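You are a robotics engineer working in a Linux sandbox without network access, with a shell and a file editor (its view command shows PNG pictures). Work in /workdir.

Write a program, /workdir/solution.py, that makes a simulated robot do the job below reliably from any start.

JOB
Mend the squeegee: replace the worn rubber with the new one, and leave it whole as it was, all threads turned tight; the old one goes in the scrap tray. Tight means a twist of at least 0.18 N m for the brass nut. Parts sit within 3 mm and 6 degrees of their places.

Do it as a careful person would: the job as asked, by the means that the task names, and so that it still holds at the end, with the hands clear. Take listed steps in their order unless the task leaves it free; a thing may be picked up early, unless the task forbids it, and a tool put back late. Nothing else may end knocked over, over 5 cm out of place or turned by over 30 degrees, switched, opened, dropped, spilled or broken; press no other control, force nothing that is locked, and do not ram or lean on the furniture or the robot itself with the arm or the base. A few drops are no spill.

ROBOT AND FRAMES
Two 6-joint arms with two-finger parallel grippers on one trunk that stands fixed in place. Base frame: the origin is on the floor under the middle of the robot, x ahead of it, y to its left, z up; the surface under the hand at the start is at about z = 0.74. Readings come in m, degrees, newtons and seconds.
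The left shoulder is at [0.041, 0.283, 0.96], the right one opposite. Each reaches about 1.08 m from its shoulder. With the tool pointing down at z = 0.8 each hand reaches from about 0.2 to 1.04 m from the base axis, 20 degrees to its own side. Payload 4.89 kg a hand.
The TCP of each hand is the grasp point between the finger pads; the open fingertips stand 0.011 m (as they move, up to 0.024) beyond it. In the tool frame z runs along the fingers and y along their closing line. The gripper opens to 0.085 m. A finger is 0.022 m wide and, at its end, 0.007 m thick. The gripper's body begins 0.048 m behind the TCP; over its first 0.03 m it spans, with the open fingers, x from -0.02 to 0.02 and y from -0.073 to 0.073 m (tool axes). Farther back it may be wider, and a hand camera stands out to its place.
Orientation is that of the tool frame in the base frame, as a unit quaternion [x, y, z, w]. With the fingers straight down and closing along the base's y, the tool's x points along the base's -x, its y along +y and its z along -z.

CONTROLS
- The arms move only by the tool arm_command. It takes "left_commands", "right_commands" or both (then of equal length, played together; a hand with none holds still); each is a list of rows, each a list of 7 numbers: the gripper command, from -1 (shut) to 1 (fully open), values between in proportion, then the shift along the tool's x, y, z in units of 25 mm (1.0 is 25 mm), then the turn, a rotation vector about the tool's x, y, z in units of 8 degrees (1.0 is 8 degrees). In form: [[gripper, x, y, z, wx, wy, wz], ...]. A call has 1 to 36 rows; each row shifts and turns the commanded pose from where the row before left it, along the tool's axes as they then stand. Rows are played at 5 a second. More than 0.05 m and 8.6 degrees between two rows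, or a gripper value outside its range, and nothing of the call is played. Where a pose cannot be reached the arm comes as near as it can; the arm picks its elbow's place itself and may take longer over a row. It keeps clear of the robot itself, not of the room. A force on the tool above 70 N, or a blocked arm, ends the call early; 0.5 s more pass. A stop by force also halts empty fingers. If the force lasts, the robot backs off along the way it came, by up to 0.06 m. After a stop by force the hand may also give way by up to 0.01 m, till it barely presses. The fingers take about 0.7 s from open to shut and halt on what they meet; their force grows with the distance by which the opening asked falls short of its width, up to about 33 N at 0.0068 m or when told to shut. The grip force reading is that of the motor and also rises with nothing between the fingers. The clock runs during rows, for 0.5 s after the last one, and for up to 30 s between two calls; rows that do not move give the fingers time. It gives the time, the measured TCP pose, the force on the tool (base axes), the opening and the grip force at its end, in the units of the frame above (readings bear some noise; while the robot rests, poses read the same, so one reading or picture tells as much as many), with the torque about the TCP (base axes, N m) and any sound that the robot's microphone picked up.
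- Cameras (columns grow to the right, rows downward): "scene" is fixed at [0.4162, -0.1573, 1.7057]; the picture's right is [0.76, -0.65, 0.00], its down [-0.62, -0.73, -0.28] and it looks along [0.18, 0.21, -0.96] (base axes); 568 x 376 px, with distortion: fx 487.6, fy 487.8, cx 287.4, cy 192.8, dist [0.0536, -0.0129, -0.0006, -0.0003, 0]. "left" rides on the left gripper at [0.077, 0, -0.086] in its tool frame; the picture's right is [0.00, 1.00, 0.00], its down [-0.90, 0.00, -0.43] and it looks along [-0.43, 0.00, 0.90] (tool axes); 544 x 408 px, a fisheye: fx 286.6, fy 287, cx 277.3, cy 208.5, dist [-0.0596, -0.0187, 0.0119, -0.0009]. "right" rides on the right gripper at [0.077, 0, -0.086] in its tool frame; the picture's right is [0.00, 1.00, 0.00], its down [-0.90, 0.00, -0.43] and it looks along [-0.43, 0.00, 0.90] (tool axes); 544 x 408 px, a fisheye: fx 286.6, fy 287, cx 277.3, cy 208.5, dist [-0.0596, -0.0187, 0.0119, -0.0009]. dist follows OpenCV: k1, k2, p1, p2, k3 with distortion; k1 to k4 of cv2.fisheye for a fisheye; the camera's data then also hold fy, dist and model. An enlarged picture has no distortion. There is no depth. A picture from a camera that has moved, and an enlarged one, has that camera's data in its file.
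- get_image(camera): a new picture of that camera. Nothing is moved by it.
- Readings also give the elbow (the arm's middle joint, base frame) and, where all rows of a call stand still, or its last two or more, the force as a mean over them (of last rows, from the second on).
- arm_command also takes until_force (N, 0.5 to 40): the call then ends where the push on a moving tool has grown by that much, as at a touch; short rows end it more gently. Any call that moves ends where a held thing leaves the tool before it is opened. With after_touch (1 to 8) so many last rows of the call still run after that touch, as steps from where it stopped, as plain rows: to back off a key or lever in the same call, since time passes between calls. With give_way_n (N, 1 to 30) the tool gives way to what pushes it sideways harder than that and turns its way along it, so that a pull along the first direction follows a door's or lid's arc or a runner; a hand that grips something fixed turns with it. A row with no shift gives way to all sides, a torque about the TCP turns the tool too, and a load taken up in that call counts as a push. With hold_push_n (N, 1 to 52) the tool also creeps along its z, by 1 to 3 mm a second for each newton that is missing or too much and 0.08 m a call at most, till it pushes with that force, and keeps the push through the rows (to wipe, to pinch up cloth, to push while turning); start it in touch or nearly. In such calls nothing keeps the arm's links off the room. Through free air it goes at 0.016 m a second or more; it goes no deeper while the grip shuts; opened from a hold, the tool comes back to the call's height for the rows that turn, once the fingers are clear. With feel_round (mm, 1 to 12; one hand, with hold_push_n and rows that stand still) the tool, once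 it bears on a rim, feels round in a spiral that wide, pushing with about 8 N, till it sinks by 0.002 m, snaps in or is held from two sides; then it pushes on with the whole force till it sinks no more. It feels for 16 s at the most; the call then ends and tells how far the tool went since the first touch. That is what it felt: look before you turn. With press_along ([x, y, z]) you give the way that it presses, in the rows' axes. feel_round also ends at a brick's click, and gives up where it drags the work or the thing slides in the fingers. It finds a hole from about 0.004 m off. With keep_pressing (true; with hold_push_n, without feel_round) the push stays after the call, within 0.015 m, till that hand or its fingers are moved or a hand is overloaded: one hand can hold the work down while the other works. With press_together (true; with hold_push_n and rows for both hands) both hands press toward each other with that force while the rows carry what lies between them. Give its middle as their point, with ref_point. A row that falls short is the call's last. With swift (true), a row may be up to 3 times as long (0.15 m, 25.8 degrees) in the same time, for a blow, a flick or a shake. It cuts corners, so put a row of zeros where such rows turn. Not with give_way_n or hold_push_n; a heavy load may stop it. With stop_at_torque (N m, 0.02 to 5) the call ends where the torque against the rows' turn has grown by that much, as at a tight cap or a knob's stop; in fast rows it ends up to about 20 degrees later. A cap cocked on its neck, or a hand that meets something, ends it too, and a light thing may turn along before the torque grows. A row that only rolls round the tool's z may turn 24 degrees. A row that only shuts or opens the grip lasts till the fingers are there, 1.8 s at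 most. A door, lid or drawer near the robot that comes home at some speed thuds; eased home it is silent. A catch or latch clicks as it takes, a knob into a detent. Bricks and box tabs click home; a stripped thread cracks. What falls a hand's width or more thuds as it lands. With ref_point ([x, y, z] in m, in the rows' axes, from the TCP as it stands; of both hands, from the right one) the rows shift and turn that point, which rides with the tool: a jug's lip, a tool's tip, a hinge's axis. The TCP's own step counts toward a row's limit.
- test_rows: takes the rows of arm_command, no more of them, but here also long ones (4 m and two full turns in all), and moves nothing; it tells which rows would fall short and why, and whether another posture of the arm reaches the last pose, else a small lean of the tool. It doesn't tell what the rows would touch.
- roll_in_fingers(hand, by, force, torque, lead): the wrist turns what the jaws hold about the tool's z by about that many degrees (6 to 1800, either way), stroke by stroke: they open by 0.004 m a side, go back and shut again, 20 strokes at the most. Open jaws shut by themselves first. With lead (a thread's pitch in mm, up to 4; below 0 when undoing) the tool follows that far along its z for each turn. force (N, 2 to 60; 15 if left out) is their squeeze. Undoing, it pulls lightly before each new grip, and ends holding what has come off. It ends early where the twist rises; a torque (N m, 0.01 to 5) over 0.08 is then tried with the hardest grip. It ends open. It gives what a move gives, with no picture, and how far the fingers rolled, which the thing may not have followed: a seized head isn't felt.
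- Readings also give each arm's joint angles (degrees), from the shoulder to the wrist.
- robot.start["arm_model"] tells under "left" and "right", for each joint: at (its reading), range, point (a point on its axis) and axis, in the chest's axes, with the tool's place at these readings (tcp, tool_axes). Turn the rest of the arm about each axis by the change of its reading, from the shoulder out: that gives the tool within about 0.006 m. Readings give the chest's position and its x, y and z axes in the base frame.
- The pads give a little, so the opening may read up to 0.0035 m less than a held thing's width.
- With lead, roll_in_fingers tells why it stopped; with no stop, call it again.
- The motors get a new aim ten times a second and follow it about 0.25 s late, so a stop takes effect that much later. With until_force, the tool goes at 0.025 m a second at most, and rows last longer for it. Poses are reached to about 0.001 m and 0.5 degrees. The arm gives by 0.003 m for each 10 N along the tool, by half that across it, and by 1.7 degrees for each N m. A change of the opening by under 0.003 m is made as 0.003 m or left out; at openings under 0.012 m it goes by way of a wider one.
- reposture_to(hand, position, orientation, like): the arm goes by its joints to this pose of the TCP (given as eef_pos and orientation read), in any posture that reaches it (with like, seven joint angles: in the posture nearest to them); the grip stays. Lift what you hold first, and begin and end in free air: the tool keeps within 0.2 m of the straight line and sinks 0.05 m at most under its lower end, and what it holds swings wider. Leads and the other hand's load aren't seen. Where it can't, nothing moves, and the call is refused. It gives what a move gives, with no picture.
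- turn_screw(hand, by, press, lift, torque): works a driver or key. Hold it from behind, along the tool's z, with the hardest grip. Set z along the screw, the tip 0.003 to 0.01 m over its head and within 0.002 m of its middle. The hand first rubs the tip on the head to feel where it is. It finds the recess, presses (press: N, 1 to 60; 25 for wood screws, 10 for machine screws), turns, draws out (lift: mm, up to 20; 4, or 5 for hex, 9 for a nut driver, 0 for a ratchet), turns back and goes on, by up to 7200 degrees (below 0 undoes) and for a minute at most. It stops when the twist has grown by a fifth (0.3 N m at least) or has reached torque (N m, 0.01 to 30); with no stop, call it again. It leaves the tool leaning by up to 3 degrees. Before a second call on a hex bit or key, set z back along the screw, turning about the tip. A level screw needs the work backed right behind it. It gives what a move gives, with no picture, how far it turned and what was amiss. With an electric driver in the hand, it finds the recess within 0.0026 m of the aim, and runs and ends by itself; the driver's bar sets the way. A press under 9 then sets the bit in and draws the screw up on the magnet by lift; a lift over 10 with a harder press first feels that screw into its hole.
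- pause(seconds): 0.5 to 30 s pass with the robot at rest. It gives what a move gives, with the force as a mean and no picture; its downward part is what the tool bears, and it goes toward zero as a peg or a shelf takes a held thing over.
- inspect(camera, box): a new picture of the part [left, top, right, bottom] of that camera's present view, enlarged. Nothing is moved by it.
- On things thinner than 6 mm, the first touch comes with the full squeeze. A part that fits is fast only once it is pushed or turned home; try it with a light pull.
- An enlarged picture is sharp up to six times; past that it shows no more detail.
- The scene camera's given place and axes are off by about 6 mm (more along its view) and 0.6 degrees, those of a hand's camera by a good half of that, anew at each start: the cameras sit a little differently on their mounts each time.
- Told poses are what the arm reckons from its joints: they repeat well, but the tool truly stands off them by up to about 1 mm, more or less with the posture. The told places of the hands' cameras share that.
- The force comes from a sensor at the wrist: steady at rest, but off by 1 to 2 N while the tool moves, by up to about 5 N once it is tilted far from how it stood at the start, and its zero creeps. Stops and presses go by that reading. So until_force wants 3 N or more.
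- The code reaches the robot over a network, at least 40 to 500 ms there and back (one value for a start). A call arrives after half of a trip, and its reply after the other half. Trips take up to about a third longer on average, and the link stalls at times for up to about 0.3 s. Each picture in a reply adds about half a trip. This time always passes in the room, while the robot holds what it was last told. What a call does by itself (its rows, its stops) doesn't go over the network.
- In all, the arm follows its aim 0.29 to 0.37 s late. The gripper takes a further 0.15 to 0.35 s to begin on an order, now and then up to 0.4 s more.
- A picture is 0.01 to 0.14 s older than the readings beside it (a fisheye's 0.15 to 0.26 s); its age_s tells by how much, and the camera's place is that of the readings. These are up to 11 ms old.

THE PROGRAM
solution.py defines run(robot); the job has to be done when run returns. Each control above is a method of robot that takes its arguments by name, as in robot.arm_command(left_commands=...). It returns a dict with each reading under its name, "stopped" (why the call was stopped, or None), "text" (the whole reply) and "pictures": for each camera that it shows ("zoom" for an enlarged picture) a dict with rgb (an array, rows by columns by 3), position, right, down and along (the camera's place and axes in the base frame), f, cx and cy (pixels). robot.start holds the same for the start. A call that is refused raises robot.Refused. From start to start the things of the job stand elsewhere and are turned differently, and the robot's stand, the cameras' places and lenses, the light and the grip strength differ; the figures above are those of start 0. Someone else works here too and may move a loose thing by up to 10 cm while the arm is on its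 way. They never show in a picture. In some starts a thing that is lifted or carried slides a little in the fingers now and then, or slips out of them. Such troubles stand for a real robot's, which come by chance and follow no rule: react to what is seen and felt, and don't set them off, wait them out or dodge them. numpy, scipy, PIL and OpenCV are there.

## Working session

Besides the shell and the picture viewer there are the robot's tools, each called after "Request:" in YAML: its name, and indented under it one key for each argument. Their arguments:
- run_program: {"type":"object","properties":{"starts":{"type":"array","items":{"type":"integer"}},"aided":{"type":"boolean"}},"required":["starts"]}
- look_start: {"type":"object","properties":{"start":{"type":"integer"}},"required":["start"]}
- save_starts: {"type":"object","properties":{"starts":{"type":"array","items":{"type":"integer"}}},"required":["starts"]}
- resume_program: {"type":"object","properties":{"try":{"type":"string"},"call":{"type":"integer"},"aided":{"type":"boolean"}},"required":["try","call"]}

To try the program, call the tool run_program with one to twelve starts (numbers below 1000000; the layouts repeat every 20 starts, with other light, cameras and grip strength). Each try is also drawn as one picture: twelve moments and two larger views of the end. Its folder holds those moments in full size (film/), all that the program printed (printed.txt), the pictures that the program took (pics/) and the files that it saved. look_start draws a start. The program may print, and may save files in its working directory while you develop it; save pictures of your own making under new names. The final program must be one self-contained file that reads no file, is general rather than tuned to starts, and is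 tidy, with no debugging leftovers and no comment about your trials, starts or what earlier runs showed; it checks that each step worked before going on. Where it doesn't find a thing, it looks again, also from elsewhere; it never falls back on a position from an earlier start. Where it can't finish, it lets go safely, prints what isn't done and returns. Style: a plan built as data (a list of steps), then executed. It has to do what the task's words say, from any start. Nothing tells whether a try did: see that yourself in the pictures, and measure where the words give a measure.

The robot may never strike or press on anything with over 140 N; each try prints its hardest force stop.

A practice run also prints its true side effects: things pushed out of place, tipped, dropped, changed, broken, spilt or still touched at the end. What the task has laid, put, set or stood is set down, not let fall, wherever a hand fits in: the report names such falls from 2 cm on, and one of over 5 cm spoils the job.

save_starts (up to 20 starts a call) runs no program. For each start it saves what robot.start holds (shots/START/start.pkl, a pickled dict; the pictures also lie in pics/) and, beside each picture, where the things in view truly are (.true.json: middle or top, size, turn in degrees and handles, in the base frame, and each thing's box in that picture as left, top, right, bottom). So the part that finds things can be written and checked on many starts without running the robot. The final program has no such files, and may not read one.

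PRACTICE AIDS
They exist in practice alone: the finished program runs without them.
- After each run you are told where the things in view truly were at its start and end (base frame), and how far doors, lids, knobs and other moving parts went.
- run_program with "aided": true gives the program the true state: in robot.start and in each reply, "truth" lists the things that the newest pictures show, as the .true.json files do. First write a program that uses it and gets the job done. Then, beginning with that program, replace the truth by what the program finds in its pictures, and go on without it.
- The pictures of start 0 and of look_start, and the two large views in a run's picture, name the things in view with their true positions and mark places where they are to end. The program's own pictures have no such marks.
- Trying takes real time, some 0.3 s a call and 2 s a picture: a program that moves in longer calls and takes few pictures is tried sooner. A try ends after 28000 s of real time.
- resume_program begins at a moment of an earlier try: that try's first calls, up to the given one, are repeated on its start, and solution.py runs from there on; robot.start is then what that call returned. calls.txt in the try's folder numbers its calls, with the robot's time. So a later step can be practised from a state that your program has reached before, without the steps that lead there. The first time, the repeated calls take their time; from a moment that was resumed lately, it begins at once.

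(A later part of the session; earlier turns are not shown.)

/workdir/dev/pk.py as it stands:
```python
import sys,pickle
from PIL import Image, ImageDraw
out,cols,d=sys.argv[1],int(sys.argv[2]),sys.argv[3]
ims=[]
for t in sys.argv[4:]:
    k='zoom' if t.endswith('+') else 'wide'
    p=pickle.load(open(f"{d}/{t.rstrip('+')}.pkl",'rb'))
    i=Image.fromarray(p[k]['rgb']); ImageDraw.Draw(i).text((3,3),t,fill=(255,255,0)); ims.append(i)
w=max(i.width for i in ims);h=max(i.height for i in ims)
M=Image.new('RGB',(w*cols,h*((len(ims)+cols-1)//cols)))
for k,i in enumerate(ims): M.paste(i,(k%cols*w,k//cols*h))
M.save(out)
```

```bash
cd /workdir; head -c 16000 runs/011_start0/log.txt | cut -c1-220
```

```text
== find the squeegee (call 0, 0s)
   .1 2s r n8 [ 0.4999 -0.4201  1.    ] y0.0 t0.1 w 0.0853 f [-0.3, -0.3, -0.5] tz -0.01   
   .2 5s l n10 [0.6603 0.     0.9788] y0.0 t0.0 w 0.0853 f [-0.6, -0.1, 0.4] tz 0.0   
  search clamp bar v[1] [ 0.6274 -0.0394  0.779 ] y-89.9 t0.0 col 0.52 edg 0.42 ERR [-1.6  0.6 -0. ] yaw 0.1 true tilt 0
== measure it with the left hand (call 3, 5s)
   .4 9s l n5 [ 0.6272 -0.0392  0.9193] y0.0 t0.0 w 0.0853 f [0.1, 0.4, 0.6] tz 0.03   
  search clamp bar v[2] [ 0.6268 -0.0405  0.779 ] y-90.2 t0.0 col 0.63 edg 0.49 ERR [-2.2 -0.5 -0. ] yaw -0.2 true tilt 0
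  refine clamp bar v[2, 2] [ 0.6287 -0.0403  0.7739] y-90.0 t0.4 col 0.70 edg 0.61 ERR [-0.2 -0.3 -5.1] yaw -0.0 true tilt 0
   .7 14s l n14 [ 0.6268 -0.041   0.8685] y90.2 t0.2 w 0.0853 f [-0.3, 0.5, 0.6] tz 0.0   
  search clamp bar v[3] [ 0.6295 -0.0422  0.779 ] y-90.1 t0.0 col 0.71 edg 0.51 ERR [ 0.5 -2.2 -0. ] yaw -0.1 true tilt 0
  refine clamp bar v[3, 3] [ 0.6294 -0.0398  0.7744] y-90.0 t0.1 col 0.83 edg 0.70 ERR [ 0.4  0.2 -4.6] yaw 0.0 true tilt 0
   .10 20s l n14 [ 0.629  -0.0418  0.8544] y0.2 t0.2 w 0.0853 f [-0.2, 0.0, 0.5] tz 0.02   
  search clamp bar v[4] [ 0.6268 -0.0414  0.779 ] y-90.1 t0.0 col 0.58 edg 0.49 ERR [-2.2 -1.4 -0. ] yaw -0.1 true tilt 0
  refine clamp bar v[4, 4] [ 0.6293 -0.0408  0.7734] y-90.0 t0.7 col 0.72 edg 0.73 ERR [ 0.4 -0.8 -5.6] yaw 0.0 true tilt 0
   .13 25s l n14 [ 0.6269 -0.0411  0.8545] y-89.7 t0.2 w 0.0853 f [0.1, 0.0, 0.2] tz -0.01   
  search clamp bar v[5] [ 0.6279 -0.0378  0.779 ] y-90.0 t0.0 col 0.64 edg 0.55 ERR [-1.1  2.2 -0. ] yaw -0.0 true tilt 0
  refine clamp bar v[5, 5] [ 0.628  -0.0399  0.7741] y-90.0 t0.1 col 0.82 edg 0.78 ERR [-1.   0.1 -4.9] yaw 0.0 true tilt 0
  calibrate [ 1.3762  1.4029 -4.5525 -0.179  -0.1959 -0.0888] [ 0.6288 -0.0398  0.779 ] -89.99 0.2
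   .16 29s l n6 [ 0.6291 -0.0777  0.8151] y-90.2 t0.1 w 0.0 f [-0.2, 0.5, 0.5] tz 0.01   
   .17 33s l n25 [ 0.6289 -0.0777  0.8028] y-90.2 t0.1 w 0.0 f [-0.1, -0.2, 0.7] tz 0.0 {'until_force': 3} stopped in row 15 (left hand): the force on the tool changed by as much as  
  calibrate [ 1.3738  1.056  -3.835  -0.1794 -0.1956 -0.0896] [ 0.6288 -0.0398  0.7782] -89.99 0.2
== measure it with the right hand (call 17, 33s)
   .18 38s l n19 [0.5002 0.4004 0.999 ] y-0.1 t0.1 w 0.0 f [-0.3, -0.3, 0.4] tz 0.0   
   .19 42s r n14 [ 0.627  -0.0401  0.9184] y-0.0 t0.1 w 0.0853 f [-0.1, -1.1, 0.0] tz 0.01   
  search clamp bar v[6] [ 0.6312 -0.0386  0.779 ] y-89.6 t0.0 col 0.70 edg 0.52 ERR [ 2.2  1.4 -0. ] yaw 0.4 true tilt 0
  refine clamp bar v[6, 6] [ 0.6322 -0.0383  0.7761] y-89.6 t0.5 col 0.77 edg 0.69 ERR [ 3.3  1.7 -2.9] yaw 0.4 true tilt 0
   .22 47s r n14 [ 0.6313 -0.0383  0.8695] y90.2 t0.1 w 0.0853 f [-0.3, -0.2, 0.1] tz -0.01   
  search clamp bar v[7] [ 0.6289 -0.0376  0.779 ] y-89.7 t0.0 col 0.80 edg 0.60 ERR [-0.1  2.4 -0. ] yaw 0.3 true tilt 0
  refine clamp bar v[7, 7] [ 0.6287 -0.0374  0.7761] y-89.6 t0.1 col 0.89 edg 0.74 ERR [-0.3  2.6 -2.9] yaw 0.4 true tilt 0
   .25 52s r n14 [ 0.6295 -0.0373  0.8537] y0.2 t0.2 w 0.0853 f [0.1, -0.3, 0.3] tz 0.0   
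  search clamp bar v[8] [ 0.6307 -0.0386  0.779 ] y-89.5 t0.0 col 0.66 edg 0.57 ERR [ 1.7  1.4 -0. ] yaw 0.5 true tilt 0
  refine clamp bar v[8, 8] [ 0.6323 -0.0383  0.7757] y-89.6 t0.7 col 0.70 edg 0.79 ERR [ 3.3  1.7 -3.3] yaw 0.4 true tilt 0
   .28 58s r n14 [ 0.63   -0.0385  0.8539] y-89.7 t0.1 w 0.0853 f [-0.5, -0.1, 0.1] tz -0.01   
  search clamp bar v[9] [ 0.6308 -0.0401  0.779 ] y-89.7 t0.0 col 0.73 edg 0.59 ERR [ 1.8 -0.1 -0. ] yaw 0.3 true tilt 0
  refine clamp bar v[9, 9] [ 0.631  -0.0416  0.776 ] y-89.6 t0.1 col 0.80 edg 0.78 ERR [ 2.  -1.6 -3. ] yaw 0.4 true tilt 0
  calibrate [-1.0065  0.0004 -3.6021  0.2186 -0.0419  0.0522] [ 0.6298 -0.0395  0.779 ] -89.66 0.16
   .31 66s r n27 [ 0.6301 -0.0773  0.8157] y90.2 t0.3 w 0.0 f [-0.5, -0.3, 0.5] tz 0.01   
   .32 69s r n25 [ 0.6303 -0.0775  0.8032] y90.2 t0.2 w 0.0 f [0.2, -0.5, 0.9] tz -0.02 {'until_force': 3} stopped in row 15 (right hand): the force on the tool changed by as much as 
  calibrate [-1.0066 -0.1683 -3.2426  0.2196 -0.042   0.0522] [ 0.6298 -0.0395  0.7786] -89.66 0.16
== find the new rubber (call 32, 69s)
   .33 74s r n16 [ 0.5799 -0.0392  0.9289] y0.2 t0.2 w 0.0853 f [-0.6, -0.8, -0.4] tz -0.01   
  search new rubber v[10] [0.6553 0.0537 0.8221] y-118.2 t10.8 col 0.01 edg 0.21 ERR [ 24.3 308.7  58.1] yaw 61.8 true tilt 0
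  search new rubber v[10] [0.7003 0.0822 0.7998] y-157.3 t35.5 col 0.17 edg 0.24 ERR [ 69.3 337.2  35.8] yaw 22.7 true tilt 0
  search new rubber v[10] [ 0.6354 -0.2754  0.7405] y-0.1 t7.0 col 0.79 edg 0.58 ERR [  4.4 -20.4 -23.5] yaw -0.1 true tilt 0
== find the scrap tray (call 34, 74s)
   .35 77s r n3 [ 0.5798 -0.0391  0.9289] y-0.3 t0.4 w 0.0853 f [-0.2, -0.1, 0.1] tz 0.0   
  search scrap tray v[11] [ 0.6022 -0.0482  0.7796] y90.3 t0.0 col -0.10 edg 0.52 ERR [ -28.8 -248.2   -0.4] yaw -89.7 true tilt 0
  search scrap tray v[11] [0.716  0.1223 0.7796] y85.6 t0.0 col 0.13 edg 0.23 ERR [ 85.  -77.7  -0.4] yaw 85.6 true tilt 0
  search scrap tray v[11] [0.6334 0.2    0.7796] y-179.7 t0.0 col 0.39 edg 0.68 ERR [ 2.4  0.  -0.4] yaw 0.3 true tilt 0
   .37 81s r n6 [0.5795 0.1005 0.9284] y0.2 t0.2 w 0.0853 f [-0.5, -1.0, -0.2] tz 0.0   
  search scrap tray v[12] [ 0.672  -0.0526  0.7796] y164.9 t0.0 col 0.06 edg 0.21 ERR [  41.  -252.6   -0.4] yaw -15.1 true tilt 0
  search scrap tray v[12] [ 0.7731 -0.1064  0.7796] y-65.1 t0.0 col 0.12 edg 0.10 ERR [ 142.1 -306.4   -0.4] yaw -65.1 true tilt 0
  search scrap tray v[12] [0.6305 0.1975 0.7796] y0.3 t0.0 col 0.77 edg 0.61 ERR [-0.5 -2.5 -0.4] yaw 0.3 true tilt 0
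== take nut 1 off (call 38, 81s)
   .39 87s r n15 [0.6295 0.0353 0.8509] y90.1 t0.1 w 0.0439 f [-0.3, 0.5, 0.2] tz 0.0   
  search brass nut v[13] [0.6295 0.0372 0.7756] y-89.5 t0.0 col 1.00 edg 0.99 ERR [ 0.5  2.2 -3.4] yaw 0.5 true tilt 0
   .42 94s r n27 [0.6291 0.0378 0.8338] y-89.4 t0.2 w 0.0439 f [-0.2, -0.2, -0.3] tz 0.0   
   .43 96s r n3 [0.63   0.0372 0.8338] y-89.4 t0.2 w 0.0439 f [-0.2, -0.3, -0.1] tz -0.01   
   .44 97s r n3 [0.6288 0.0372 0.8339] y-89.4 t0.6 w 0.0439 f [-0.1, -0.3, 0.1] tz -0.01   
   .45 99s r n3 [0.6302 0.0368 0.8349] y-89.8 t0.2 w 0.0439 f [-0.4, 0.2, -0.2] tz 0.0   
   .46 102s r n10 [0.6289 0.0369 0.8049] y-89.4 t0.2 w 0.0439 f [0.0, -0.1, 0.0] tz -0.02 {'until_force': 4}  
   .47 103s r n3 [0.6293 0.0376 0.8062] y-89.4 t0.2 w 0.0439 f [0.3, 0.1, 0.0] tz 0.0   
   .48 104s r n3 [0.6293 0.0376 0.8062] y-89.8 t0.2 w 0.0439 f [0.0, 0.0, 0.0] tz 0.0   
   .49 106s r n3 [0.6297 0.0362 0.8064] y-89.5 t0.4 w 0.0439 f [0.0, -0.4, 0.4] tz 0.0   
   .50 110s r n11 [0.6308 0.035  0.8067] y118.3 t0.5 w 0.0133 f [0.6, -4.9, 0.1] tz -0.03   
   .51 113s r n10 [0.6285 0.0384 0.8075] y-61.8 t0.4 w 0.0443 f [0.7, -0.5, 0.0] tz -0.01   
   .52 117s r n9 [0.6312 0.0343 0.8079] y118.2 t0.6 w 0.0133 f [5.4, -8.8, 0.0] tz -0.05   
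   .53 120s r n10 [0.6272 0.04   0.808 ] y-61.8 t0.7 w 0.0439 f [0.0, -0.2, 0.3] tz -0.03   
   .54 124s r n9 [0.6301 0.0372 0.8087] y118.8 t0.2 w 0.0137 f [7.9, -6.1, -0.5] tz -0.07   
   .55 128s r n10 [0.6265 0.0388 0.8082] y-61.5 t0.7 w 0.0443 f [0.1, -0.4, 0.1] tz -0.02   
   .56 131s r n9 [0.6271 0.0402 0.8089] y118.7 t0.8 w 0.0133 f [1.3, 5.8, 0.2] tz -0.03   
   .57 135s r n10 [0.6296 0.0347 0.8087] y-61.4 t0.1 w 0.0439 f [-0.3, -0.3, -0.1] tz -0.01   
   .58 138s r n9 [0.6258 0.0376 0.8094] y118.4 t0.6 w 0.0137 f [-8.9, 6.4, 1.3] tz -0.06   
   .59 142s r n10 [0.6336 0.0332 0.8086] y-61.8 t0.8 w 0.0443 f [0.2, -0.1, -0.2] tz -0.02   
   .60 146s r n9 [0.6309 0.0347 0.808 ] y117.6 t0.2 w 0.0133 f [-4.5, 3.0, 0.1] tz -0.05   
   .61 149s r n10 [0.6321 0.0348 0.8108] y-62.4 t0.6 w 0.0443 f [0.0, 0.1, 0.2] tz -0.02   
   .62 153s r n9 [0.6322 0.0336 0.8112] y118.2 t0.7 w 0.0133 f [0.1, -3.2, 0.1] tz -0.04   
   .63 156s r n10 [0.6297 0.0377 0.8101] y-61.8 t0.3 w 0.0439 f [-0.1, -0.4, -0.2] tz -0.01   
   .64 159s r n9 [0.6324 0.0346 0.8109] y118.2 t0.6 w 0.0133 f [5.9, -7.2, -0.4] tz -0.04   
   .65 163s r n10 [0.6269 0.0391 0.8107] y-61.8 t0.5 w 0.0443 f [0.3, 0.2, 0.1] tz -0.02   
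   .66 166s r n9 [0.6289 0.037  0.8115] y118.7 t0.2 w 0.0133 f [4.6, -7.5, 0.1] tz -0.04   
   .67 170s r n10 [0.6274 0.0382 0.8113] y-61.2 t0.7 w 0.0443 f [0.2, -0.2, -0.2] tz 0.0   
   .68 174s r n9 [0.6271 0.0391 0.8119] y118.2 t0.7 w 0.0133 f [-1.7, 1.3, -0.2] tz -0.04   
   .69 177s r n10 [0.6303 0.0357 0.8117] y-61.7 t0.1 w 0.0439 f [0.3, 0.2, -0.5] tz 0.0   
   .70 180s r n9 [0.628  0.0389 0.8125] y118.3 t0.6 w 0.0133 f [-5.1, 9.2, -0.2] tz -0.04   
   .71 184s r n10 [0.6322 0.0323 0.8122] y-61.8 t0.8 w 0.0443 f [-0.1, 0.1, -0.3] tz 0.0   
   .72 188s r n9 [0.6292 0.0355 0.8128] y118.0 t0.2 w 0.0133 f [-8.8, 5.4, 3.5] tz -0.04   
   .73 189s r n3 [0.6296 0.0355 0.814 ] y118.2 t0.3 w 0.0133 f [-6.4, 5.6, -0.8] tz -0.02   
   .74 190s r n1 [0.6298 0.0354 0.8143] y118.2 t0.2 w 0.0133 f [-6.1, 5.6, -0.3] tz -0.02   
   .75 192s r n3 [0.632 0.033 0.827] y117.7 t0.7 w 0.0133 f [0.1, -0.3, -0.3] tz -0.01 {'until_force': 12}  
   .76 194s r n9 [0.5213 0.0347 0.8262] y90.5 t0.3 w 0.0133 f [0.0, -0.8, 0.0] tz 0.0   
   .77 198s r n14 [0.5217 0.0347 0.7846] y90.5 t0.4 w 0.0133 f [-0.2, 0.0, 0.0] tz 0.0 {'until_force': 4}  
   .78 200s r n13 [0.5218 0.0347 0.78  ] y90.5 t0.4 w 0.0133 f [0.5, 0.1, 0.3] tz 0.0 {'until_force': 3} stopped in row 8 (right hand): the force on the tool changed by as much as  
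   .79 202s r n1 [0.5218 0.0347 0.78  ] y90.5 t0.4 w 0.0252 f [0.2, 0.0, 0.2] tz 0.01   
   .80 204s r n4 [0.5216 0.0346 0.8146] y90.5 t0.4 w 0.0252 f [-0.3, -0.2, -0.4] tz -0.01   
   .81 206s r n6 [0.5214 0.0346 0.8243] y90.5 t0.3 w 0.0439 f [-0.3, -0.3, -0.2] tz 0.0   
  search brass nut v[14] [0.5224 0.0305 0.7505] y74.1 t0.0 col 0.96 edg 0.99 ERR [ 0.4  1.5 -1.5] yaw 0.1 true tilt 0
== take nut 2 off (call 83, 206s)
   .84 210s r n8 [ 0.6299 -0.0395  0.8509] y90.0 t0.1 w 0.0439 f [-0.1, 0.0, 0.1] tz 0.0   
  search brass nut v[15] [ 0.631  -0.0419  0.7755] y-89.9 t0.0 col 1.00 edg 1.00 ERR [ 1.   2.1 -3.5] yaw 0.1 true tilt 0
   .87 217s r n27 [ 0.6307 -0.0422  0.8337] y-89.8 t0.1 w 0.0439 f [0.5, 0.3, 0.2] tz 0.0   
   .88 219s r n3 [ 0.6307 -0.0422  0.8339] y-89.8 t0.1 w 0.0439 f [0.4, 0.0, 0.2] tz 0.0   
   .89 220s r n3 [ 0.6318 -0.0415  0.834 ] y-89.8 t0.1 w 0.0439 f [-0.1, 0.0, 0.1] tz 0.0   
   .90 222s r n3 [ 0.6309 -0.0422  0.8343] y-89.8 t0.5 w 0.0439 f [-0.1, -0.3, 0.3] tz 0.0   
   .91 224s r n10 [ 0.6309 -0.0422  0.8064] y-89.9 t0.2 w 0.0439 f [-0.4, -0.3, 0.4] tz 0.0 {'until_force': 4}  
   .92 226s r n3 [ 0.6308 -0.0422  0.8063] y-89.9 t0.2 w 0.0439 f [-0.4, 0.1, 0.6] tz 0.0   
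   .93 228s r n3 [ 0.6316 -0.0414  0.8055] y-89.9 t0.2 w 0.0439 f [-0.4, 0.1, 0.6] tz 0.01   
   .94 229s r n3 [ 0.6299 -0.0418  0.8065] y-89.8 t0.6 w 0.0443 f [-0.6, 0.2, 0.0] tz -0.01   
   .95 232s r n10 [ 0.6322 -0.0442  0.807 ] y112.6 t0.4 w 0.0133 f [2.9, -6.3, 0.1] tz -0.02   
   .96 236s r n10 [ 0.6281 -0.0395  0.8071] y-67.7 t0.3 w 0.0443 f [0.0, -0.2, -0.2] tz 0.01   
   .97 240s r n9 [ 0.6303 -0.0426  0.8079] y112.6 t0.4 w 0.0133 f [5.3, -7.6, -0.1] tz -0.04   
   .98 244s r n10 [ 0.6276 -0.0383  0.808 ] y-67.6 t0.7 w 0.0443 f [-0.1, -0.3, 0.2] tz -0.01   
   .99 247s r n9 [ 0.6294 -0.0403  0.8086] y113.0 t0.6 w 0.0133 f [3.6, -5.6, -0.2] tz -0.04   
   .100 251s r n10 [ 0.6283 -0.0405  0.8079] y-67.2 t0.5 w 0.0439 f [0.0, -0.3, -0.2] tz -0.02   
   .101 254s r n9 [ 0.6284 -0.0395  0.8085] y112.2 t0.6 w 0.0133 f [1.7, 2.3, -0.4] tz -0.02   
   .102 258s r n10 [ 0.6299 -0.0424  0.8085] y-67.6 t0.1 w 0.0439 f [0.3, -0.1, 0.2] tz -0.01   
   .103 261s r n9 [ 0.6277 -0.0388  0.8093] y112.4 t0.3 w 0.0133 f [-3.5, 8.7, 1.0] tz -0.05   
   .104 265s r n10 [ 0.6318 -0.0457  0.8093] y-67.6 t0.4 w 0.0443 f [-0.4, 0.2, -0.1] tz -0.01   
   .105 268s r n9 [ 0.6299 -0.0437  0.8099] y111.8 t0.1 w 0.0133 f [-5.2, 4.1, 0.4] tz -0.06   
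   .106 272s r n10 [ 0.6321 -0.0437  0.8101] y-68.2 t0.6 w 0.0439 f [0.2, -0.2, -0.7] tz -0.01   
   .107 276s r n9 [ 0.6341 -0.0463  0.8108] y111.9 t1.3 w 0.0133 f [5.0, -8.3, -0.7] tz -0.05   
   .108 279s r n10 [ 0.6278 -0.0391  0.81  ] y-67.8 t0.9 w 0.0443 f [-0.2, -0.1, -0.2] tz 0.0   
   .109 282s r n9 [ 0.6306 -0.0404  0.8108] y112.7 t0.1 w 0.0137 f [9.0, -2.5, 0.1] tz -0.07   
   .110 286s r n10 [ 0.627  -0.0402  0.8108] y-67.4 t0.8 w 0.0443 f [-0.2, 0.0, -0.5] tz 0.0   
   .111 290s r n9 [ 0.6255 -0.0364  0.8125] y112.8 t1.2 w 0.0133 f [-2.0, 10.6, 1.3] tz -0.02   
   .112 294s r n10 [ 0.6314 -0.0454  0.8101] y-67.2 t0.4 w 0.0443 f [0.0, 0.2, -0.2] tz 0.0   
   .113 297s r n9 [ 0.6292 -0.0447  0.8105] y112.0 t0.4 w 0.0133 f [-5.5, 2.3, 0.0] tz -0.07   
   .114 301s r n10 [ 0.6322 -0.0428  0.8119] y-68.0 t0.6 w 0.0443 f [-0.4, -0.3, -0.2] tz -0.01   
   .115 304s r n9 [ 0.635  -0.0442  0.8117] y111.8 t1.3 w 0.0338 f [8.7, -3.1, -0.5] tz -0.11   
!! FAILED Failed('the nut is not between the fingers')
== let go (call 115, 304s)
   .116 306s r n1 [ 0.635  -0.0444  0.8119] y111.8 t1.4 w 0.0461 f [0.2, -0.3, -0.2] tz 0.0   
   .117 308s r n4 [ 0.6318 -0.0427  0.8478] y112.3 t0.3 w 0.0461 f [-0.1, 0.1, 0.0] tz -0.01   
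== take nut 2 off (call 117, 308s)
   .118 310s r n7 [ 0.6299 -0.0396  0.8506] y90.3 t0.4 w 0.0461 f [-0.2, 0.5, -0.2] tz 0.01   
  search brass nut v[16] [ 0.6322 -0.035   0.7819] y13.8 t0.0 col 0.61 edg 0.98 ERR [ 0.2  2.  -2.1] yaw 0.8 true tilt 0
   .121 315s r n14 [ 0.632  -0.0349  0.8372] y14.0 t0.1 w 0.0461 f [-0.1, 0.0, -0.1] tz 0.01   
   .122 317s r n3 [ 0.632  -0.0349  0.8373] y13.6 t0.0 w 0.0461 f [-0.2, 0.4, -0.4] tz 0.02   
   .123 318s r n3 [ 0.632  -0.0349  0.8373] y13.6 t0.0 w 0.0461 f [-0.2, 0.4, -0.5] tz 0.02   
   .124 320s r n3 [ 0.6328 -0.0357  0.8372] y14.0 t0.1 w 0.0461 f [-0.3, 0.0, -0.1] tz 0.02   
   .125 323s r n10 [ 0.6323 -0.0339  0.8096] y14.0 t0.1 w 0.0461 f [-0.1, -0.2, 0.2] tz 0.01 {'until_force': 4}  
   .126 324s r n3 [ 0.6324 -0.0354  0.8092] y13.6 t0.3 w 0.0461 f [0.2, -0.3, -0.1] tz 0.0   
   .127 326s r n3 [ 0.6325 -0.0352  0.8092] y13.6 t0.3 w 0.0461 f [0.1, 0.0, -0.1] tz 0.01   
   .128 327s r n3 [ 0.6317 -0.0344  0.8095] y14.1 t0.3 w 0.0461 f [0.1, 0.1, 0.1] tz 0.0   
   .129 330s r n6 [ 0.6316 -0.0363  0.8099] y112.7 t0.3 w 0.014 f [-0.2, -3.7, 0.9] tz -0.03   
   .130 334s r n10 [ 0.6321 -0.0327  0.8101] y-67.2 t0.2 w 0.0439 f [0.6, 0.2, -0.1] tz -0.01   
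   .131 337s r n9 [ 0.6341 -0.0344  0.8106] y112.8 t0.1 w 0.014 f [6.1, -3.7, -0.4] tz 0.0   
   .132 341s r n10 [ 0.6294 -0.0326  0.8105] y-67.0 t0.5 w 0.0439 f [0.5, 0.1, -0.6] tz 0.01   
   .133 344s r n9 [ 0.632  -0.0312  0.8118] y112.8 t0.6 w 0.014 f [7.6, 5.0, 0.0] tz 0.01   
   .134 348s r n10 [ 0.6298 -0.0357  0.8099] y-67.3 t0.5 w 0.0439 f [0.0, 0.3, 0.2] tz -0.01   
   .135 351s r n9 [ 0.6272 -0.0322  0.8112] y113.0 t0.6 w 0.014 f [-2.6, 11.1, -0.5] tz 0.01   
   .136 355s r n10 [ 0.6346 -0.0382  0.8105] y-66.8 t0.5 w 0.0439 f [-0.5, -0.1, 0.0] tz 0.01   
   .137 359s r n9 [ 0.6312 -0.0354  0.8116] y112.7 t0.5 w 0.0137 f [-7.3, 6.4, 1.3] tz -0.03   
   .138 363s r n10 [ 0.6341 -0.0369  0.8123] y-67.7 t0.6 w 0.0436 f [-0.3, 0.0, -0.1] tz 0.0   
   .139 367s r n9 [ 0.634  -0.0397  0.8127] y112.4 t0.8 w 0.0133 f [-2.3, -6.4, 2.6] tz 0.0   
   .140 371s r n10 [ 0.6321 -0.0313  0.8107] y-67.6 t0.2 w 0.0443 f [0.0, 0.5, -0.4] tz -0.01   
   .141 374s r n9 [ 0.6323 -0.0316  0.8119] y113.5 t0.5 w 0.0133 f [2.1, 0.7, 1.1] tz -0.02   
   .142 376s r n3 [ 0.6323 -0.0318  0.8141] y113.4 t0.4 w 0.0133 f [-0.1, 0.2, -0.2] tz 0.0   
   .143 377s r n1 [ 0.6323 -0.0318  0.814 ] y113.4 t0.4 w 0.0133 f [-0.2, 0.1, -0.2] tz 0.0   
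   .144 378s r n3 [ 0.6323 -0.0316  0.8258] y113.4 t0.4 w 0.0133 f [0.0, 0.2, -0.4] tz 0.0 {'until_force': 12}  
   .145 381s r n9 [ 0.5216 -0.0404  0.826 ] y90.4 t0.3 w 0.0133 f [0.4, -0.2, -0.1] tz 0.02   
   .146 385s r n15 [ 0.5217 -0.0399  0.7837] y90.4 t0.4 w 0.0133 f [0.2, 0.1, 0.1] tz 0.02 {'until_force': 4}  
   .147 388s r n13 [ 0.5219 -0.0401  0.7768] y90.4 t0.4 w 0.0133 f
```

```bash
cd /workdir; sed -n '/== lift the clamp/,$p' runs/011_start1/log.txt | head -170 | cut -c1-190 | sed 's/stopped in row \([0-9]*\).*/STOP\1/; s/true tilt/tt/'
```

```text
== lift the clamp bar and the worn rubber off (call 192, 485s)
   .193 489s l n12 [0.634  0.1361 0.8088] y-90.2 t3.8 w 0.02 f [-0.1, 0.4, -0.1] tz -0.01   
   .194 490s l n3 [0.6338 0.1373 0.8082] y-90.2 t3.8 w 0.02 f [0.2, 0.4, 0.2] tz -0.02   
   .195 491s l n3 [0.6324 0.1369 0.8083] y-90.3 t4.2 w 0.02 f [0.5, 0.4, -0.1] tz -0.02   
   .196 493s l n3 [0.6333 0.1364 0.8071] y-90.2 t3.8 w 0.02 f [0.1, 0.5, 0.1] tz 0.0   
   .197 495s l n6 [0.6337 0.1353 0.7909] y-90.2 t3.8 w 0.02 f [-0.4, 1.1, 0.3] tz 0.01 {'until_force': 4}  
   .198 497s l n9 [0.6337 0.1356 0.7887] y-90.2 t3.8 w 0.02 f [0.3, 0.6, 0.3] tz -0.01 {'until_force': 3} STOP6
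   .199 498s l n3 [0.6337 0.1354 0.7898] y-90.2 t3.8 w 0.02 f [0.5, 0.7, 0.2] tz -0.02   
   .200 502s r n16 [ 0.6332 -0.1166  0.8076] y89.9 t4.1 w 0.02 f [-1.7, -0.1, 0.8] tz 0.0   
   .201 503s r n3 [ 0.6343 -0.1171  0.8077] y89.9 t4.1 w 0.02 f [-1.5, -0.5, 0.6] tz -0.01   
   .202 505s r n3 [ 0.6332 -0.1172  0.807 ] y89.4 t3.9 w 0.02 f [-1.4, 0.2, 0.9] tz 0.0   
   .203 506s r n3 [ 0.6332 -0.117   0.8069] y89.8 t3.7 w 0.02 f [-1.5, -0.2, 1.0] tz -0.01   
   .204 508s r n6 [ 0.6337 -0.1161  0.7916] y89.8 t3.7 w 0.02 f [-0.9, -0.1, 1.0] tz 0.0 {'until_force': 4}  
   .205 510s r n8 [ 0.6337 -0.1157  0.7884] y89.8 t3.7 w 0.02 f [-0.8, -0.5, 1.3] tz 0.0 {'until_force': 3} STOP6
   .206 511s r n3 [ 0.6336 -0.1161  0.7893] y89.8 t3.7 w 0.02 f [-1.6, 0.2, 0.6] tz -0.01   
   .207 513s l n5 [0.634  0.1324 0.7899] y-90.2 t3.6 w 0.0204 f [0.4, 5.4, 0.0] tz 0.0   
   .207 513s r n5 [ 0.6335 -0.1126  0.7893] y89.9 t3.5 w 0.02 f [-1.4, -3.1, 0.6] tz 0.04   
   .208 514s l n4 [0.6341 0.1323 0.7899] y-90.2 t3.3 w 0.0204 f [0.0, 7.2, 0.3] tz -0.02   
   .208 514s r n4 [ 0.6334 -0.1126  0.7894] y89.9 t3.3 w 0.02 f [-2.2, -6.6, 1.1] tz 0.05   
   .209 516s l n4 [0.6341 0.1321 0.7899] y-90.1 t3.3 w 0.0204 f [0.1, 9.6, 0.2] tz 0.0   
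   .209 516s r n4 [ 0.6338 -0.1126  0.7894] y89.9 t3.2 w 0.02 f [-3.1, -9.3, 1.2] tz 0.07   
   .210 518s l n4 [0.634  0.1321 0.79  ] y-90.2 t3.2 w 0.0204 f [1.4, 11.6, 0.5] tz 0.01   
   .210 518s r n4 [ 0.6338 -0.1125  0.7894] y89.8 t3.0 w 0.02 f [-1.6, -10.4, 1.0] tz 0.05   
   .211 522s l n15 [0.6341 0.1321 0.8248] y-90.2 t3.2 w 0.0204 f [0.4, 11.7, -1.4] tz 0.01   
   .211 522s r n15 [ 0.6341 -0.1125  0.8244] y89.8 t3.0 w 0.02 f [-1.4, -11.2, -1.6] tz 0.06   
   .212 524s l n11 [0.7094 0.1321 0.8245] y-90.1 t3.2 w 0.0204 f [0.2, 9.4, -0.9] tz -0.01   
   .212 524s r n11 [ 0.7087 -0.1127  0.8253] y89.8 t3.0 w 0.02 f [-1.1, -9.3, 0.0] tz 0.04   
   .213 530s l n29 [0.7093 0.1322 0.7822] y-90.0 t2.9 w 0.0204 f [0.0, 1.4, 1.2] tz 0.0 {'until_force': 4} STOP24
   .213 530s r n29 [ 0.7096 -0.1126  0.783 ] y89.9 t3.0 w 0.02 f [-0.9, -1.1, 1.1] tz 0.01 {'until_force': 4} STOP24
   .214 532s l n7 [0.7097 0.1406 0.7825] y-90.0 t3.0 w 0.02 f [-0.2, 0.5, 0.4] tz -0.02   
   .214 532s r n7 [ 0.7093 -0.1205  0.7824] y89.9 t3.3 w 0.02 f [-1.1, 0.6, 0.6] tz 0.0   
   .215 534s l n7 [0.7094 0.1406 0.8625] y-90.0 t3.0 w 0.0204 f [-0.1, 0.7, 0.5] tz -0.03   
   .215 534s r n7 [ 0.7091 -0.1204  0.8627] y89.9 t3.3 w 0.02 f [-1.1, 0.0, 0.1] tz -0.01   
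   .216 538s r n14 [ 0.5004 -0.4153  0.9999] y-0.2 t0.3 w 0.02 f [-0.8, 1.0, 0.1] tz 0.0   
   .217 540s l n7 [0.6291 0.01   0.8897] y-90.0 t0.1 w 0.0852 f [0.0, 1.2, 0.3] tz -0.02   
== put the new rubber on the studs (call 218, 540s)
   .219 544s l n15 [0.5011 0.4253 0.9986] y-0.3 t0.3 w 0.0852 f [0.5, 1.0, 0.1] tz -0.03   
   .220 546s r n9 [ 0.5833 -0.2253  0.9284] y-1.3 t0.4 w 0.0848 f [-1.7, 0.0, 1.1] tz 0.01   
  search new rubber v[19] [ 0.6337 -0.2067  0.7634] y-0.1 t0.5 col 0.96 edg 0.66 ERR [ 1.7 -1.7 -0.6] yaw -0.1 tt 0
   .222 549s r n6 [ 0.6341 -0.2066  0.8483] y-0.3 t0.3 w 0.0848 f [-0.5, 0.6, 1.6] tz 0.02   
  search new rubber v[19, 20] [ 0.6335 -0.2064  0.7633] y-0.1 t0.8 col 0.96 edg 0.73 ERR [ 1.5 -1.4 -0.7] yaw -0.1 tt 0
   .224 553s r n6 [ 0.6326 -0.2068  0.8103] y0.1 t0.2 w 0.0647 f [-0.4, -0.5, 1.3] tz 0.02   
   .225 554s r n3 [ 0.6341 -0.2063  0.8114] y-0.5 t0.2 w 0.0647 f [-1.3, 0.7, 1.0] tz 0.02   
   .226 555s r n3 [ 0.6332 -0.206   0.8114] y0.1 t0.4 w 0.0647 f [-1.5, -0.2, 0.4] tz 0.02   
   .227 557s r n3 [ 0.6334 -0.2071  0.8104] y-0.5 t0.1 w 0.0647 f [-1.2, 0.2, 0.3] tz 0.0   
   .228 560s r n10 [ 0.6339 -0.206   0.783 ] y0.1 t0.1 w 0.0647 f [-1.8, -0.3, 0.4] tz 0.01 {'until_force': 4}  
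   .229 562s r n1 [ 0.6339 -0.2058  0.7832] y0.1 t0.2 w 0.0497 f [-1.2, -0.1, 3.1] tz 0.02   
   .230 564s r n8 [ 0.633  -0.206   0.8189] y0.1 t0.2 w 0.0497 f [-1.3, 0.1, -1.7] tz 0.0 {'until_force': 12}  
   .231 569s r n21 [ 0.696  -0.0057  0.8194] y-89.8 t0.3 w 0.0497 f [-0.8, -0.2, -0.5] tz 0.01   
  search handle v[21, 21, 21] [0.6318 0.0101 0.778 ] y89.7 t0.0 col 0.60 edg 0.92 ERR [48.8 -1.1 -1. ] yaw -0.3 tt 0
   .235 573s r n6 [0.6432 0.0099 0.8197] y-90.3 t0.5 w 0.0497 f [-0.4, 1.3, -0.9] tz 0.01   
  refine new rubber v[22, 22, 22] [0.6439 0.0105 0.8006] y-90.6 t0.1 col 0.58 edg 0.93 ERR [ 0.9 -0.5 -0.4] yaw -0.6 tt 0
   .239 575s r n3 [0.6411 0.009  0.8191] y-90.3 t0.5 w 0.0497 f [-0.5, 1.1, -0.1] tz 0.01   
   .240 577s r n3 [0.6411 0.009  0.8187] y-89.8 t0.5 w 0.0497 f [-0.2, 1.0, 0.1] tz 0.01   
   .241 578s r n3 [0.6417 0.0098 0.8193] y-89.8 t0.5 w 0.0497 f [-0.4, 0.6, -0.7] tz 0.01   
   .242 580s r n7 [0.6406 0.0103 0.8012] y-90.3 t0.1 w 0.0497 f [-1.0, 0.5, -1.1] tz 0.01 {'until_force': 4}  
   .243 582s r n13 [0.6407 0.0104 0.7983] y-90.3 t0.1 w 0.0497 f [-1.4, 0.9, -0.7] tz 0.03 {'until_force': 3} STOP6
   .244 584s r n1 [0.6407 0.0103 0.7983] y-90.3 t0.1 w 0.0616 f [-1.7, 0.5, 0.1] tz 0.0   
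   .245 585s r n4 [0.6405 0.0101 0.833 ] y-90.3 t0.1 w 0.0616 f [-0.6, 0.3, 0.2] tz 0.0   
   .246 591s r n26 [0.5916 0.0111 0.9306] y89.4 t0.3 w 0.0852 f [-1.2, 0.3, 0.4] tz 0.0   
  search new rubber v[23] [0.6417 0.0099 0.7642] y-90.1 t0.5 col 0.96 edg 0.60 ERR [ 1.7 -1.1 -0.8] yaw -0.1 tt 0
   .248 594s r n6 [0.6418 0.0102 0.8481] y89.8 t0.3 w 0.0852 f [-1.3, -0.4, 1.1] tz 0.02   
  search new rubber v[23, 24] [0.6412 0.0104 0.7653] y-90.3 t1.2 col 0.96 edg 0.63 ERR [ 1.2 -0.6  0.3] yaw -0.3 tt 0
   .250 600s r n21 [0.6419 0.0102 0.8509] y-39.8 t0.1 w 0.0852 f [-1.5, -0.1, 0.7] tz 0.01   
  search new rubber v[24, 25] [0.6411 0.0104 0.7648] y-90.3 t1.3 col 0.91 edg 0.78 ERR [ 1.1 -0.6 -0.2] yaw -0.3 tt 0
   .252 607s r n22 [0.6328 0.0474 0.7995] y89.1 t0.2 w 0.0 f [-1.0, 0.0, 0.9] tz 0.01   
   .253 609s r n19 [0.6327 0.0474 0.7937] y89.1 t0.2 w 0.0 f [-0.6, 0.4, 1.3] tz 0.02 {'until_force': 6} STOP10
   .254 612s r n9 [ 0.6317 -0.0276  0.8005] y90.1 t0.2 w 0.0 f [-1.4, 0.1, 1.0] tz 0.01   
   .255 615s r n19 [ 0.6314 -0.0274  0.7934] y90.1 t0.2 w 0.0 f [-0.9, 0.6, 1.7] tz 0.01 {'until_force': 6} STOP12
== put the clamp bar on the studs (call 255, 615s)
   .256 619s r n17 [ 0.499  -0.4138  1.0011] y-0.2 t0.0 w 0.0 f [-0.8, 0.4, 1.1] tz 0.0   
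   .257 623s l n15 [0.6539 0.01   0.9286] y-90.4 t0.3 w 0.0852 f [0.2, 0.8, 0.2] tz 0.0   
  search clamp bar v[26] [0.7069 0.0113 0.7663] y-90.4 t6.8 col 0.93 edg 0.74 ERR [-0.1  1.3  0.3] yaw -0.4 tt 0
   .259 626s l n6 [0.7068 0.0113 0.8517] y-90.4 t0.1 w 0.0852 f [0.4, 1.0, 0.1] tz 0.0   
  search clamp bar v[26, 27] [0.7066 0.0104 0.7671] y-90.1 t4.5 col 0.94 edg 0.79 ERR [-0.4  0.4  1.1] yaw -0.1 tt 0
   .261 629s l n6 [0.7027 0.0104 0.8176] y-89.9 t4.5 w 0.0436 f [-0.3, 0.8, 0.4] tz 0.0   
   .262 630s l n3 [0.7027 0.0104 0.8178] y-89.9 t4.5 w 0.0436 f [-0.4, 1.3, 0.4] tz -0.01   
   .263 632s l n3 [0.7027 0.0104 0.8178] y-90.4 t4.6 w 0.0436 f [-0.2, 0.8, 0.8] tz -0.01   
   .264 633s l n3 [0.7028 0.0103 0.8178] y-89.9 t4.1 w 0.0436 f [-0.2, 0.9, 0.7] tz -0.01   
   .265 636s l n10 [0.7051 0.0104 0.7901] y-90.2 t4.5 w 0.0436 f [0.0, 0.5, 0.5] tz -0.01 {'until_force': 4}  
   .266 638s l n1 [0.705  0.0103 0.7899] y-90.2 t4.6 w 0.0304 f [0.0, 0.6, 0.4] tz -0.01   
   .267 640s l n8 [0.7053 0.0102 0.8248] y-90.2 t4.6 w 0.0304 f [0.1, 0.3, -1.6] tz -0.01 {'until_force': 12}  
   .268 642s l n4 [ 0.6938 -0.0045  0.8245] y-90.4 t0.1 w 0.0304 f [0.1, 1.0, -1.6] tz -0.01   
  search handle v[28, 28, 28] [0.6305 0.0106 0.7789] y-90.3 t0.0 col 0.66 edg 0.94 ERR [-0.5 -0.3 -0.1] yaw -0.3 tt 0
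   .272 646s l n7 [0.631 0.01  0.823] y-90.4 t0.1 w 0.0304 f [0.2, 0.4, -1.3] tz -0.01   
  refine clamp bar v[29, 29, 29] [0.6312 0.0096 0.7996] y-90.1 t0.7 col 0.61 edg 0.98 ERR [ 0.2 -0.4  0.6] yaw -0.1 tt 5
   .276 648s l n3 [0.6299 0.0103 0.8245] y-90.3 t1.3 w 0.0304 f [-0.1, 0.8, -1.5] tz -0.02   
   .277 649s l n3 [0.6299 0.0117 0.824 ] y-90.3 t0.7 w 0.0304 f [0.1, 0.3, -1.4] tz -0.01   
   .278 650s l n3 [0.6305 0.0103 0.8245] y-90.8 t0.7 w 0.0304 f [0.2, 0.7, -1.2] tz 0.0   
   .279 653s l n7 [0.6302 0.0108 0.8063] y-90.8 t0.9 w 0.0304 f [0.3, 0.1, -1.5] tz 0.03 {'until_force': 4}  
   .280 655s l n13 [0.6303 0.0112 0.8028] y-90.6 t0.9 w 0.03 f [0.8, 0.9, -1.4] tz 0.04 {'until_force': 3} STOP7
   .281 656s l n1 [0.6299 0.0101 0.8028] y-90.8 t0.9 w 0.042 f [0.2, 0.7, 0.7] tz -0.01   
   .282 658s l n4 [0.6296 0.0103 0.838 ] y-90.6 t0.9 w 0.042 f [-0.2, 0.3, 0.0] tz 0.0   
   .283 660s l n6 [0.58   0.0101 0.9287] y-90.3 t0.3 w 0.0852 f [0.4, 0.6, -0.1] tz -0.02   
  search clamp bar v[30] [0.6306 0.0103 0.7774] y-90.9 t6.5 col 0.97 edg 0.85 ERR [ 0.6  0.3 -0.6] yaw 0.1 tt 2
   .285 662s l n5 [0.631  0.0106 0.8624] y-90.8 t0.3 w 0.0852 f [0.1, 0.9, 0.9] tz 0.0   
  search clamp bar v[30, 31] [0.6303 0.01   0.7789] y-90.8 t4.8 col 0.97 edg 0.82 ERR [0.3 0.  0.9] yaw 0.2 tt 2
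   .287 665s l n6 [0.6303 0.0481 0.8158] y-90.3 t0.5 w 0.0 f [-0.1, 0.2, 1.0] tz 0.0   
   .288 669s l n25 [0.6303 0.0479 0.8039] y-90.3 t0.5 w 0.0 f [0.3, 0.7, 1.5] tz -0.01 {'until_force': 6} STOP17
   .289 672s l n9 [ 0.6304 -0.0268  0.8153] y-90.3 t0.1 w 0.0 f [0.1, 0.7, 0.4] tz 0.0   
   .290 676s l n25 [ 0.6303 -0.0271  0.8037] y-90.3 t0.2 w 0.0 f [0.0, 1.0, 1.4] tz 0.0 {'until_force': 6} STOP16
== lay the worn rubber in the scrap tray (call 290, 676s)
   .291 680s l n16 [0.5868 0.2447 0.9295] y1.7 t0.3 w 0.0852 f [-0.1, 0.3, -0.2] tz -0.01   
  search scrap tray v[32] [0.6323 0.2476 0.7802] y179.8 t0.0 col 0.81 edg 0.44 ERR [ 0.3 -2.4  0.2] yaw -0.2 tt 0
   .293 682s l n5 [0.6334 0.2486 0.8647] y0.1 t0.4 w 0.0852 f [-0.4, 0.7, 0.6] tz -0.01   
  search scrap tray v[32, 33] [0.6326 0.2482 0.7802] y179.4 t0.0 col 0.82 edg 0.35 ERR [ 0.6 -1.8  0.2] yaw -0.6 tt 0
   .295 687s l n14 [0.6626 0.0095 0.9294] y-90.3 t0.1 w 0.0852 f [-0.2, 0.4, 0.1] tz -0.03   
  search worn rubber v[34] [0.7166 0.0107 0.7553] y-90.4 t2.2 col 0.84 edg 0.62 ERR [-0.4  0.7 -0.7] yaw -0.4 tt 0
   .297 690s l n6 [0.7168 0.0107 0.84  ] y-90.3 t0.1 w 0.0852 f [-0.4, 0.8, 0.5] tz 0.0   
  search worn rubber v[34, 35] [0.7163 0.0105 0.7568] y-90.1 t0.2 col 0.84 edg 0.72 ERR [-0.7  0.5  0.8] yaw -0.1 tt 0
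   .299 693s l n6 [0.716  0.0102 0.8047] y-90.2 t0.2 w 0.0653 f [-0.5, 0.9, 0.4] tz -0.01   
   .300 694s l n3 [0.7162 0.0112 0.8047] y-90.2 t0.2 w 0.0653 f [-0.4, 0.8, 0.5] tz 0.0   
   .301 696s l n3 [0.7165 0.0098 0.8038] y-90.2 t0.4 w 0.0653 f [0.2, 0.5, 0.4] tz -0.02   
   .302 697s l n3 [0.7166 0.0106 0.8047] y-90.3 t0.4 w 0.0653 f [0.4, 0.9, 0.2] tz -0.01   
   .303 700s l n10 [0.7162 0.0114 0.7766] y-89.7 t0.4 w 0.0653 f [-0.2, 0.5, 0.7] tz 0.0 {'until_force': 4}  
   .304 702s l n1 [0.7161 0.0109 0.7768] y-89.7 t0.5 w 0.0501 f [-0.3, 1.1, 0.5] tz -0.03   
   .305 705s l n9 [0.7163 0.0108 0.8199] y-89.7 t0.5 w 0.0501 f [0.1, 0.6, -1.4] tz -0.01 {'until_force': 12}  
   .306 708s l n16 [0.6325 0.2483 0.8205] y-0.3 t0.6 w 0.0501 f [0.1, 0.3, -1.1] tz -0.02   
   .307 712s l n12 [0.6331 0.2481 0.786 ] y-0.3 t0.6 w 0.0501 f [0.0, 0.5, -0.4] tz -0.01 {'until_force': 4}  
   .308 714s l n13 [0.6334 0.248  0.7807] y-0.3 t0.6 w 0.0501 f [0.4, 0.8, 0.5] tz 0.0 {'until_force': 3} STOP10
   .309 716s l n1 [0.6333 0.2479 0.7807] y-0.3 t0.7 w 0.0628 f [0.1, 0.8, 0.3] tz 0.0   
   .310 717s l n4 [0.6328 0.2485 0.8156] y-0.3 t0.7 w 0.0628 f [0.1, 0.7, 0.1] tz -0.02   
   .311 719s l n7 [0.5835 0.2487 0.9291] y-0.3 t0.3 w 0.0852 f [-0.1, 0.7, -0.1] tz -0.03   
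  search worn rubber v[36] [0.6266 0.2467 0.7487] y178.3 t12.2 col 0.66 edg 0.51 ERR [ -7.4  -1.3 -11.3] yaw -1.7 tt 0
   .313 722s l n6 [0.6271 0.2462 0.8394] y-1.8 t0.3 w 0.0852 f [0.4, 0.3, 0.3] tz 0.0   
  search worn rubber v[36, 37] [0.6236 0.2474 0.7565] y178.8 t8.7 col 0.62 edg 0.46 ERR [-10.4  -0.6  -3.5] yaw -1.2 tt 0
   .315 726s l n11 [0.6237 0.2477 0.8415] y48.8 t0.1 w 0.0852 f [0.0, 0.8, 0.4] tz 0.01   
  search worn rubber v[37, 38] [0.6246 0.2482 0.7611] y179.4 t0.8 col 0.60 edg 0.46 ERR [-9.4  0.2  1.1] yaw -0.6 tt 0
   .317 732s l n17 [0.6244 0.2483 0.8463] y-50.3 t0.3 w 0.0852 f [0.2, 0.7, 0.6] tz 0.0   
  search worn rubber v[38, 39] [0.608  0.2486 0.7606] y179.5 t0.3 col 0.60 edg 0.41 ERR [-26.    0.6   0.6] yaw -0.5 tt 0
!! FAILED Failed('the views of the worn rubber do not agree')
== let go (call 318, 732s)
   .319 735s l n4 [0.6241 0.2482 0.8814] y-50.3 t0.3 w 0.0852 f [0.2, 0.6, 0.0] tz -0.02   
== lay the worn rubber in the scrap tray (call 319, 735s)
   .320 737s l n9 [0.5828 0.2481 0.9293] y-0.7 t0.5 w 0.0852 f [0.0, 0.9, -0.1] tz 0.0   
  search scrap tray v[40] [0.6323 0.2474 0.7802] y-0.2 t0.0 col 0.83 edg 0.44 ERR [ 0.3 -2.6  0.2] yaw -0.2 tt 0
   .322 740s l n5 [0.6335 0.2478 0.8646] y-0.3 t0.6 w 0.0852 f [-0.2, 0.6, 0.4] tz -0.01   
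  search scrap tray v[40, 41] [0.6326 0.2483 0.7802] y-0.6 t0.0 col 0.83 edg 0.35 ERR [ 0.6 -1.7  0.2] yaw -0.6 tt 0
   .324 742s l n5 [0.5579 0.2486 0.9297] y-0.3 t0.1 w 0.0852 f [0.0, 0.7, 0.0] tz 0.0   
  search worn rubber v[42] [0.6116 0.2471 0.7492] y-1.7 t11.1 col 0.61 edg 0.45 ERR [-22.4  -0.9 -10.8] yaw -1.7 tt 0
   .326 745s l n6 [0.6114 0.2464 0.8391] y-1.8 t0.4 w 0.0852 f [0.4, 0.5, 0.3] tz 0.0   
  search worn rubber v[42, 43] [0.6092 0.2477 0.7567] y-1.3 t7.8 col 0.60 edg 0.41 ERR [-24.8  -0.3  -3.3] yaw -1.3 tt 0
   .328 749s l n11 [0.6094 0.2483 0.8418] y48.6 t0.2 w 0.0852 f [0.3, 1.1, 0.1] tz 0.0   
  search worn rubber v[43, 44] [0.6091 0.2485 0.7602] y-0.6 t0.3 col 0.60 edg 0.48 ERR [-24.9   0.5   0.2] yaw -0.6 tt 0
   .330 755s l n17 [0.6094 0.2481 0.8454] y-50.1 t0.3 w 0.0852 f [0.2, 1.0, 0.5] tz -0.01   
  search worn rubber v[44, 45] [0.6093 0.2483 0.7608] y-0.5 t0.5 col 0.63 edg 0.44 ERR [-24.7   0.3   0.8] yaw -0.5 tt 0
!! FAILED Failed('the views of the worn rubber do not agree')
== let go (call 331, 755s)
   .332 758s l n4 [0.6095 0.248  0.8799] y-50.1 t0.3 w 0.0852 f [-0.1, 0.9, -0.1] tz -0.03   
== lay the worn rubber in the scrap tray (call 332, 758s)
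   .333 760s l n9 [0.5821 0.2482 0.929 ] y-1.0 t0.3 w 0.0852 f [0.2, 1.1, -0.2] tz -0.02   
  search scrap tray v[46] [0.6324 0.2478 0.7802] y-0.5 t0.0 col 0.82 edg 0.36 ERR [ 0.4 -2.2  0.2] yaw -0.5 tt 0
   .335 763s l n5 [0.6323 0.2483 0.8652] y-0.1 t0.3 w 0.0852 f [-0.1, 1.0, 0.6] tz -0.02   
  search scrap tray v[46, 47] [0.6324 0.2482 0.7802] y-0.6 t0.0 col 0.86 edg 0.36 ERR [ 0.4 -1.8  0.2] yaw -0.6 tt 0
   .337 766s l n5 [0.5592 0.2491 0.9289] y-0.5 t0.4 w 0.0852 f [0.4, 0.9, -0.3] tz 0.0   
  search worn rubber v[48] [0.6109 0.2469 0.7515] y178.1 t13.9 col 0.60 edg 0.49 ERR [-23.1  -1.1  -8.5] yaw -1.9 tt 0
   .339 768s l n6 [0.6108 0.246  0.8393] y-2.1 t0.4 w 0.0852 f [0.2, 1.3, 0.4] tz -0.02   
  search worn rubber v[48, 49] [0.6104 0.2471 0.7537] y-1.6 t10.1 col 0.59 edg 0.47 ERR [-23.6  -0.9  -6.3] yaw -1.6 tt 0
   .341 772s l n11 [0.6099 0.247  0.8393] y48.3 t0.0 w 0.0852 f [-0.1, 0.8, 0.6] tz -0.01   
  search worn rubber v[49, 50] [0.6269 0.2482 0.7606] y-0.5 t0.2 col 0.54 edg 0.55 ERR [-7.1  0.2  0.6] yaw -0.5 tt 0
   .343 778s l n17 [0.6271 0.2484 0.8453] y-50.4 t0.3 w 0.0852 f [-0.3, 1.2, 0.5] tz 0.0   
  search worn rubber v[50, 51] [0.6068 0.2484 0.7605] y179.5 t0.4 col 0.59 edg 0.45 ERR [-27.2   0.4   0.5] yaw -0.5 tt 0
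!! FAILED Failed('the views of the worn rubber do not agree')
== let go (call 344, 778s)
   .345 781s l n4 [0.6271 0.2484 0.8804] y-50.4 t0.3 w 0.0852 f [-0.1, 0.7, -0.2] tz -0.03   
== lay the worn rubber in the scrap tray (call 345, 781s)
   .346 784s l n9 [0.5828 0.248  0.9296] y-0.5 t0.2 w 0.0852 f [0.1, 0.5, -0.4] tz -0.02   
  search scrap tray v[52] [0.6325 0.2476 0.7802] y179.5 t0.0 col 0.81 edg 0.36 ERR [ 0.5 -2.4  0.2] yaw -0.5 tt 0
   .348 786s l n5 [0.6321 0.2475 0.8643] y-0.5 t0.2 w 0.0852 f [-0.2, 0.8, 0.7] tz -0.02   
  search scrap tray v[52, 53] [0.6326 0.2486 0.7802] y179.4 t0.0 col 0.84 edg 0.35 ERR [ 0.6 -1.4  0.2] yaw -0.6 tt 0
```

```bash
cd /workdir; ls dev; grep -n "class Arm" -A60 $(ls -t dev/p*.py | grep -v pk.py | head -1) | head -120
```

```text
col.py
col2.py
e1.py
e2.py
e3.py
hook.py
lib.py
mont.py
mounts.pkl
pk.py
t1.py
t2.py
t3.py
t4.py
t5.py
t6.py
t7.py
t8.py
t9.py
vt.py
```

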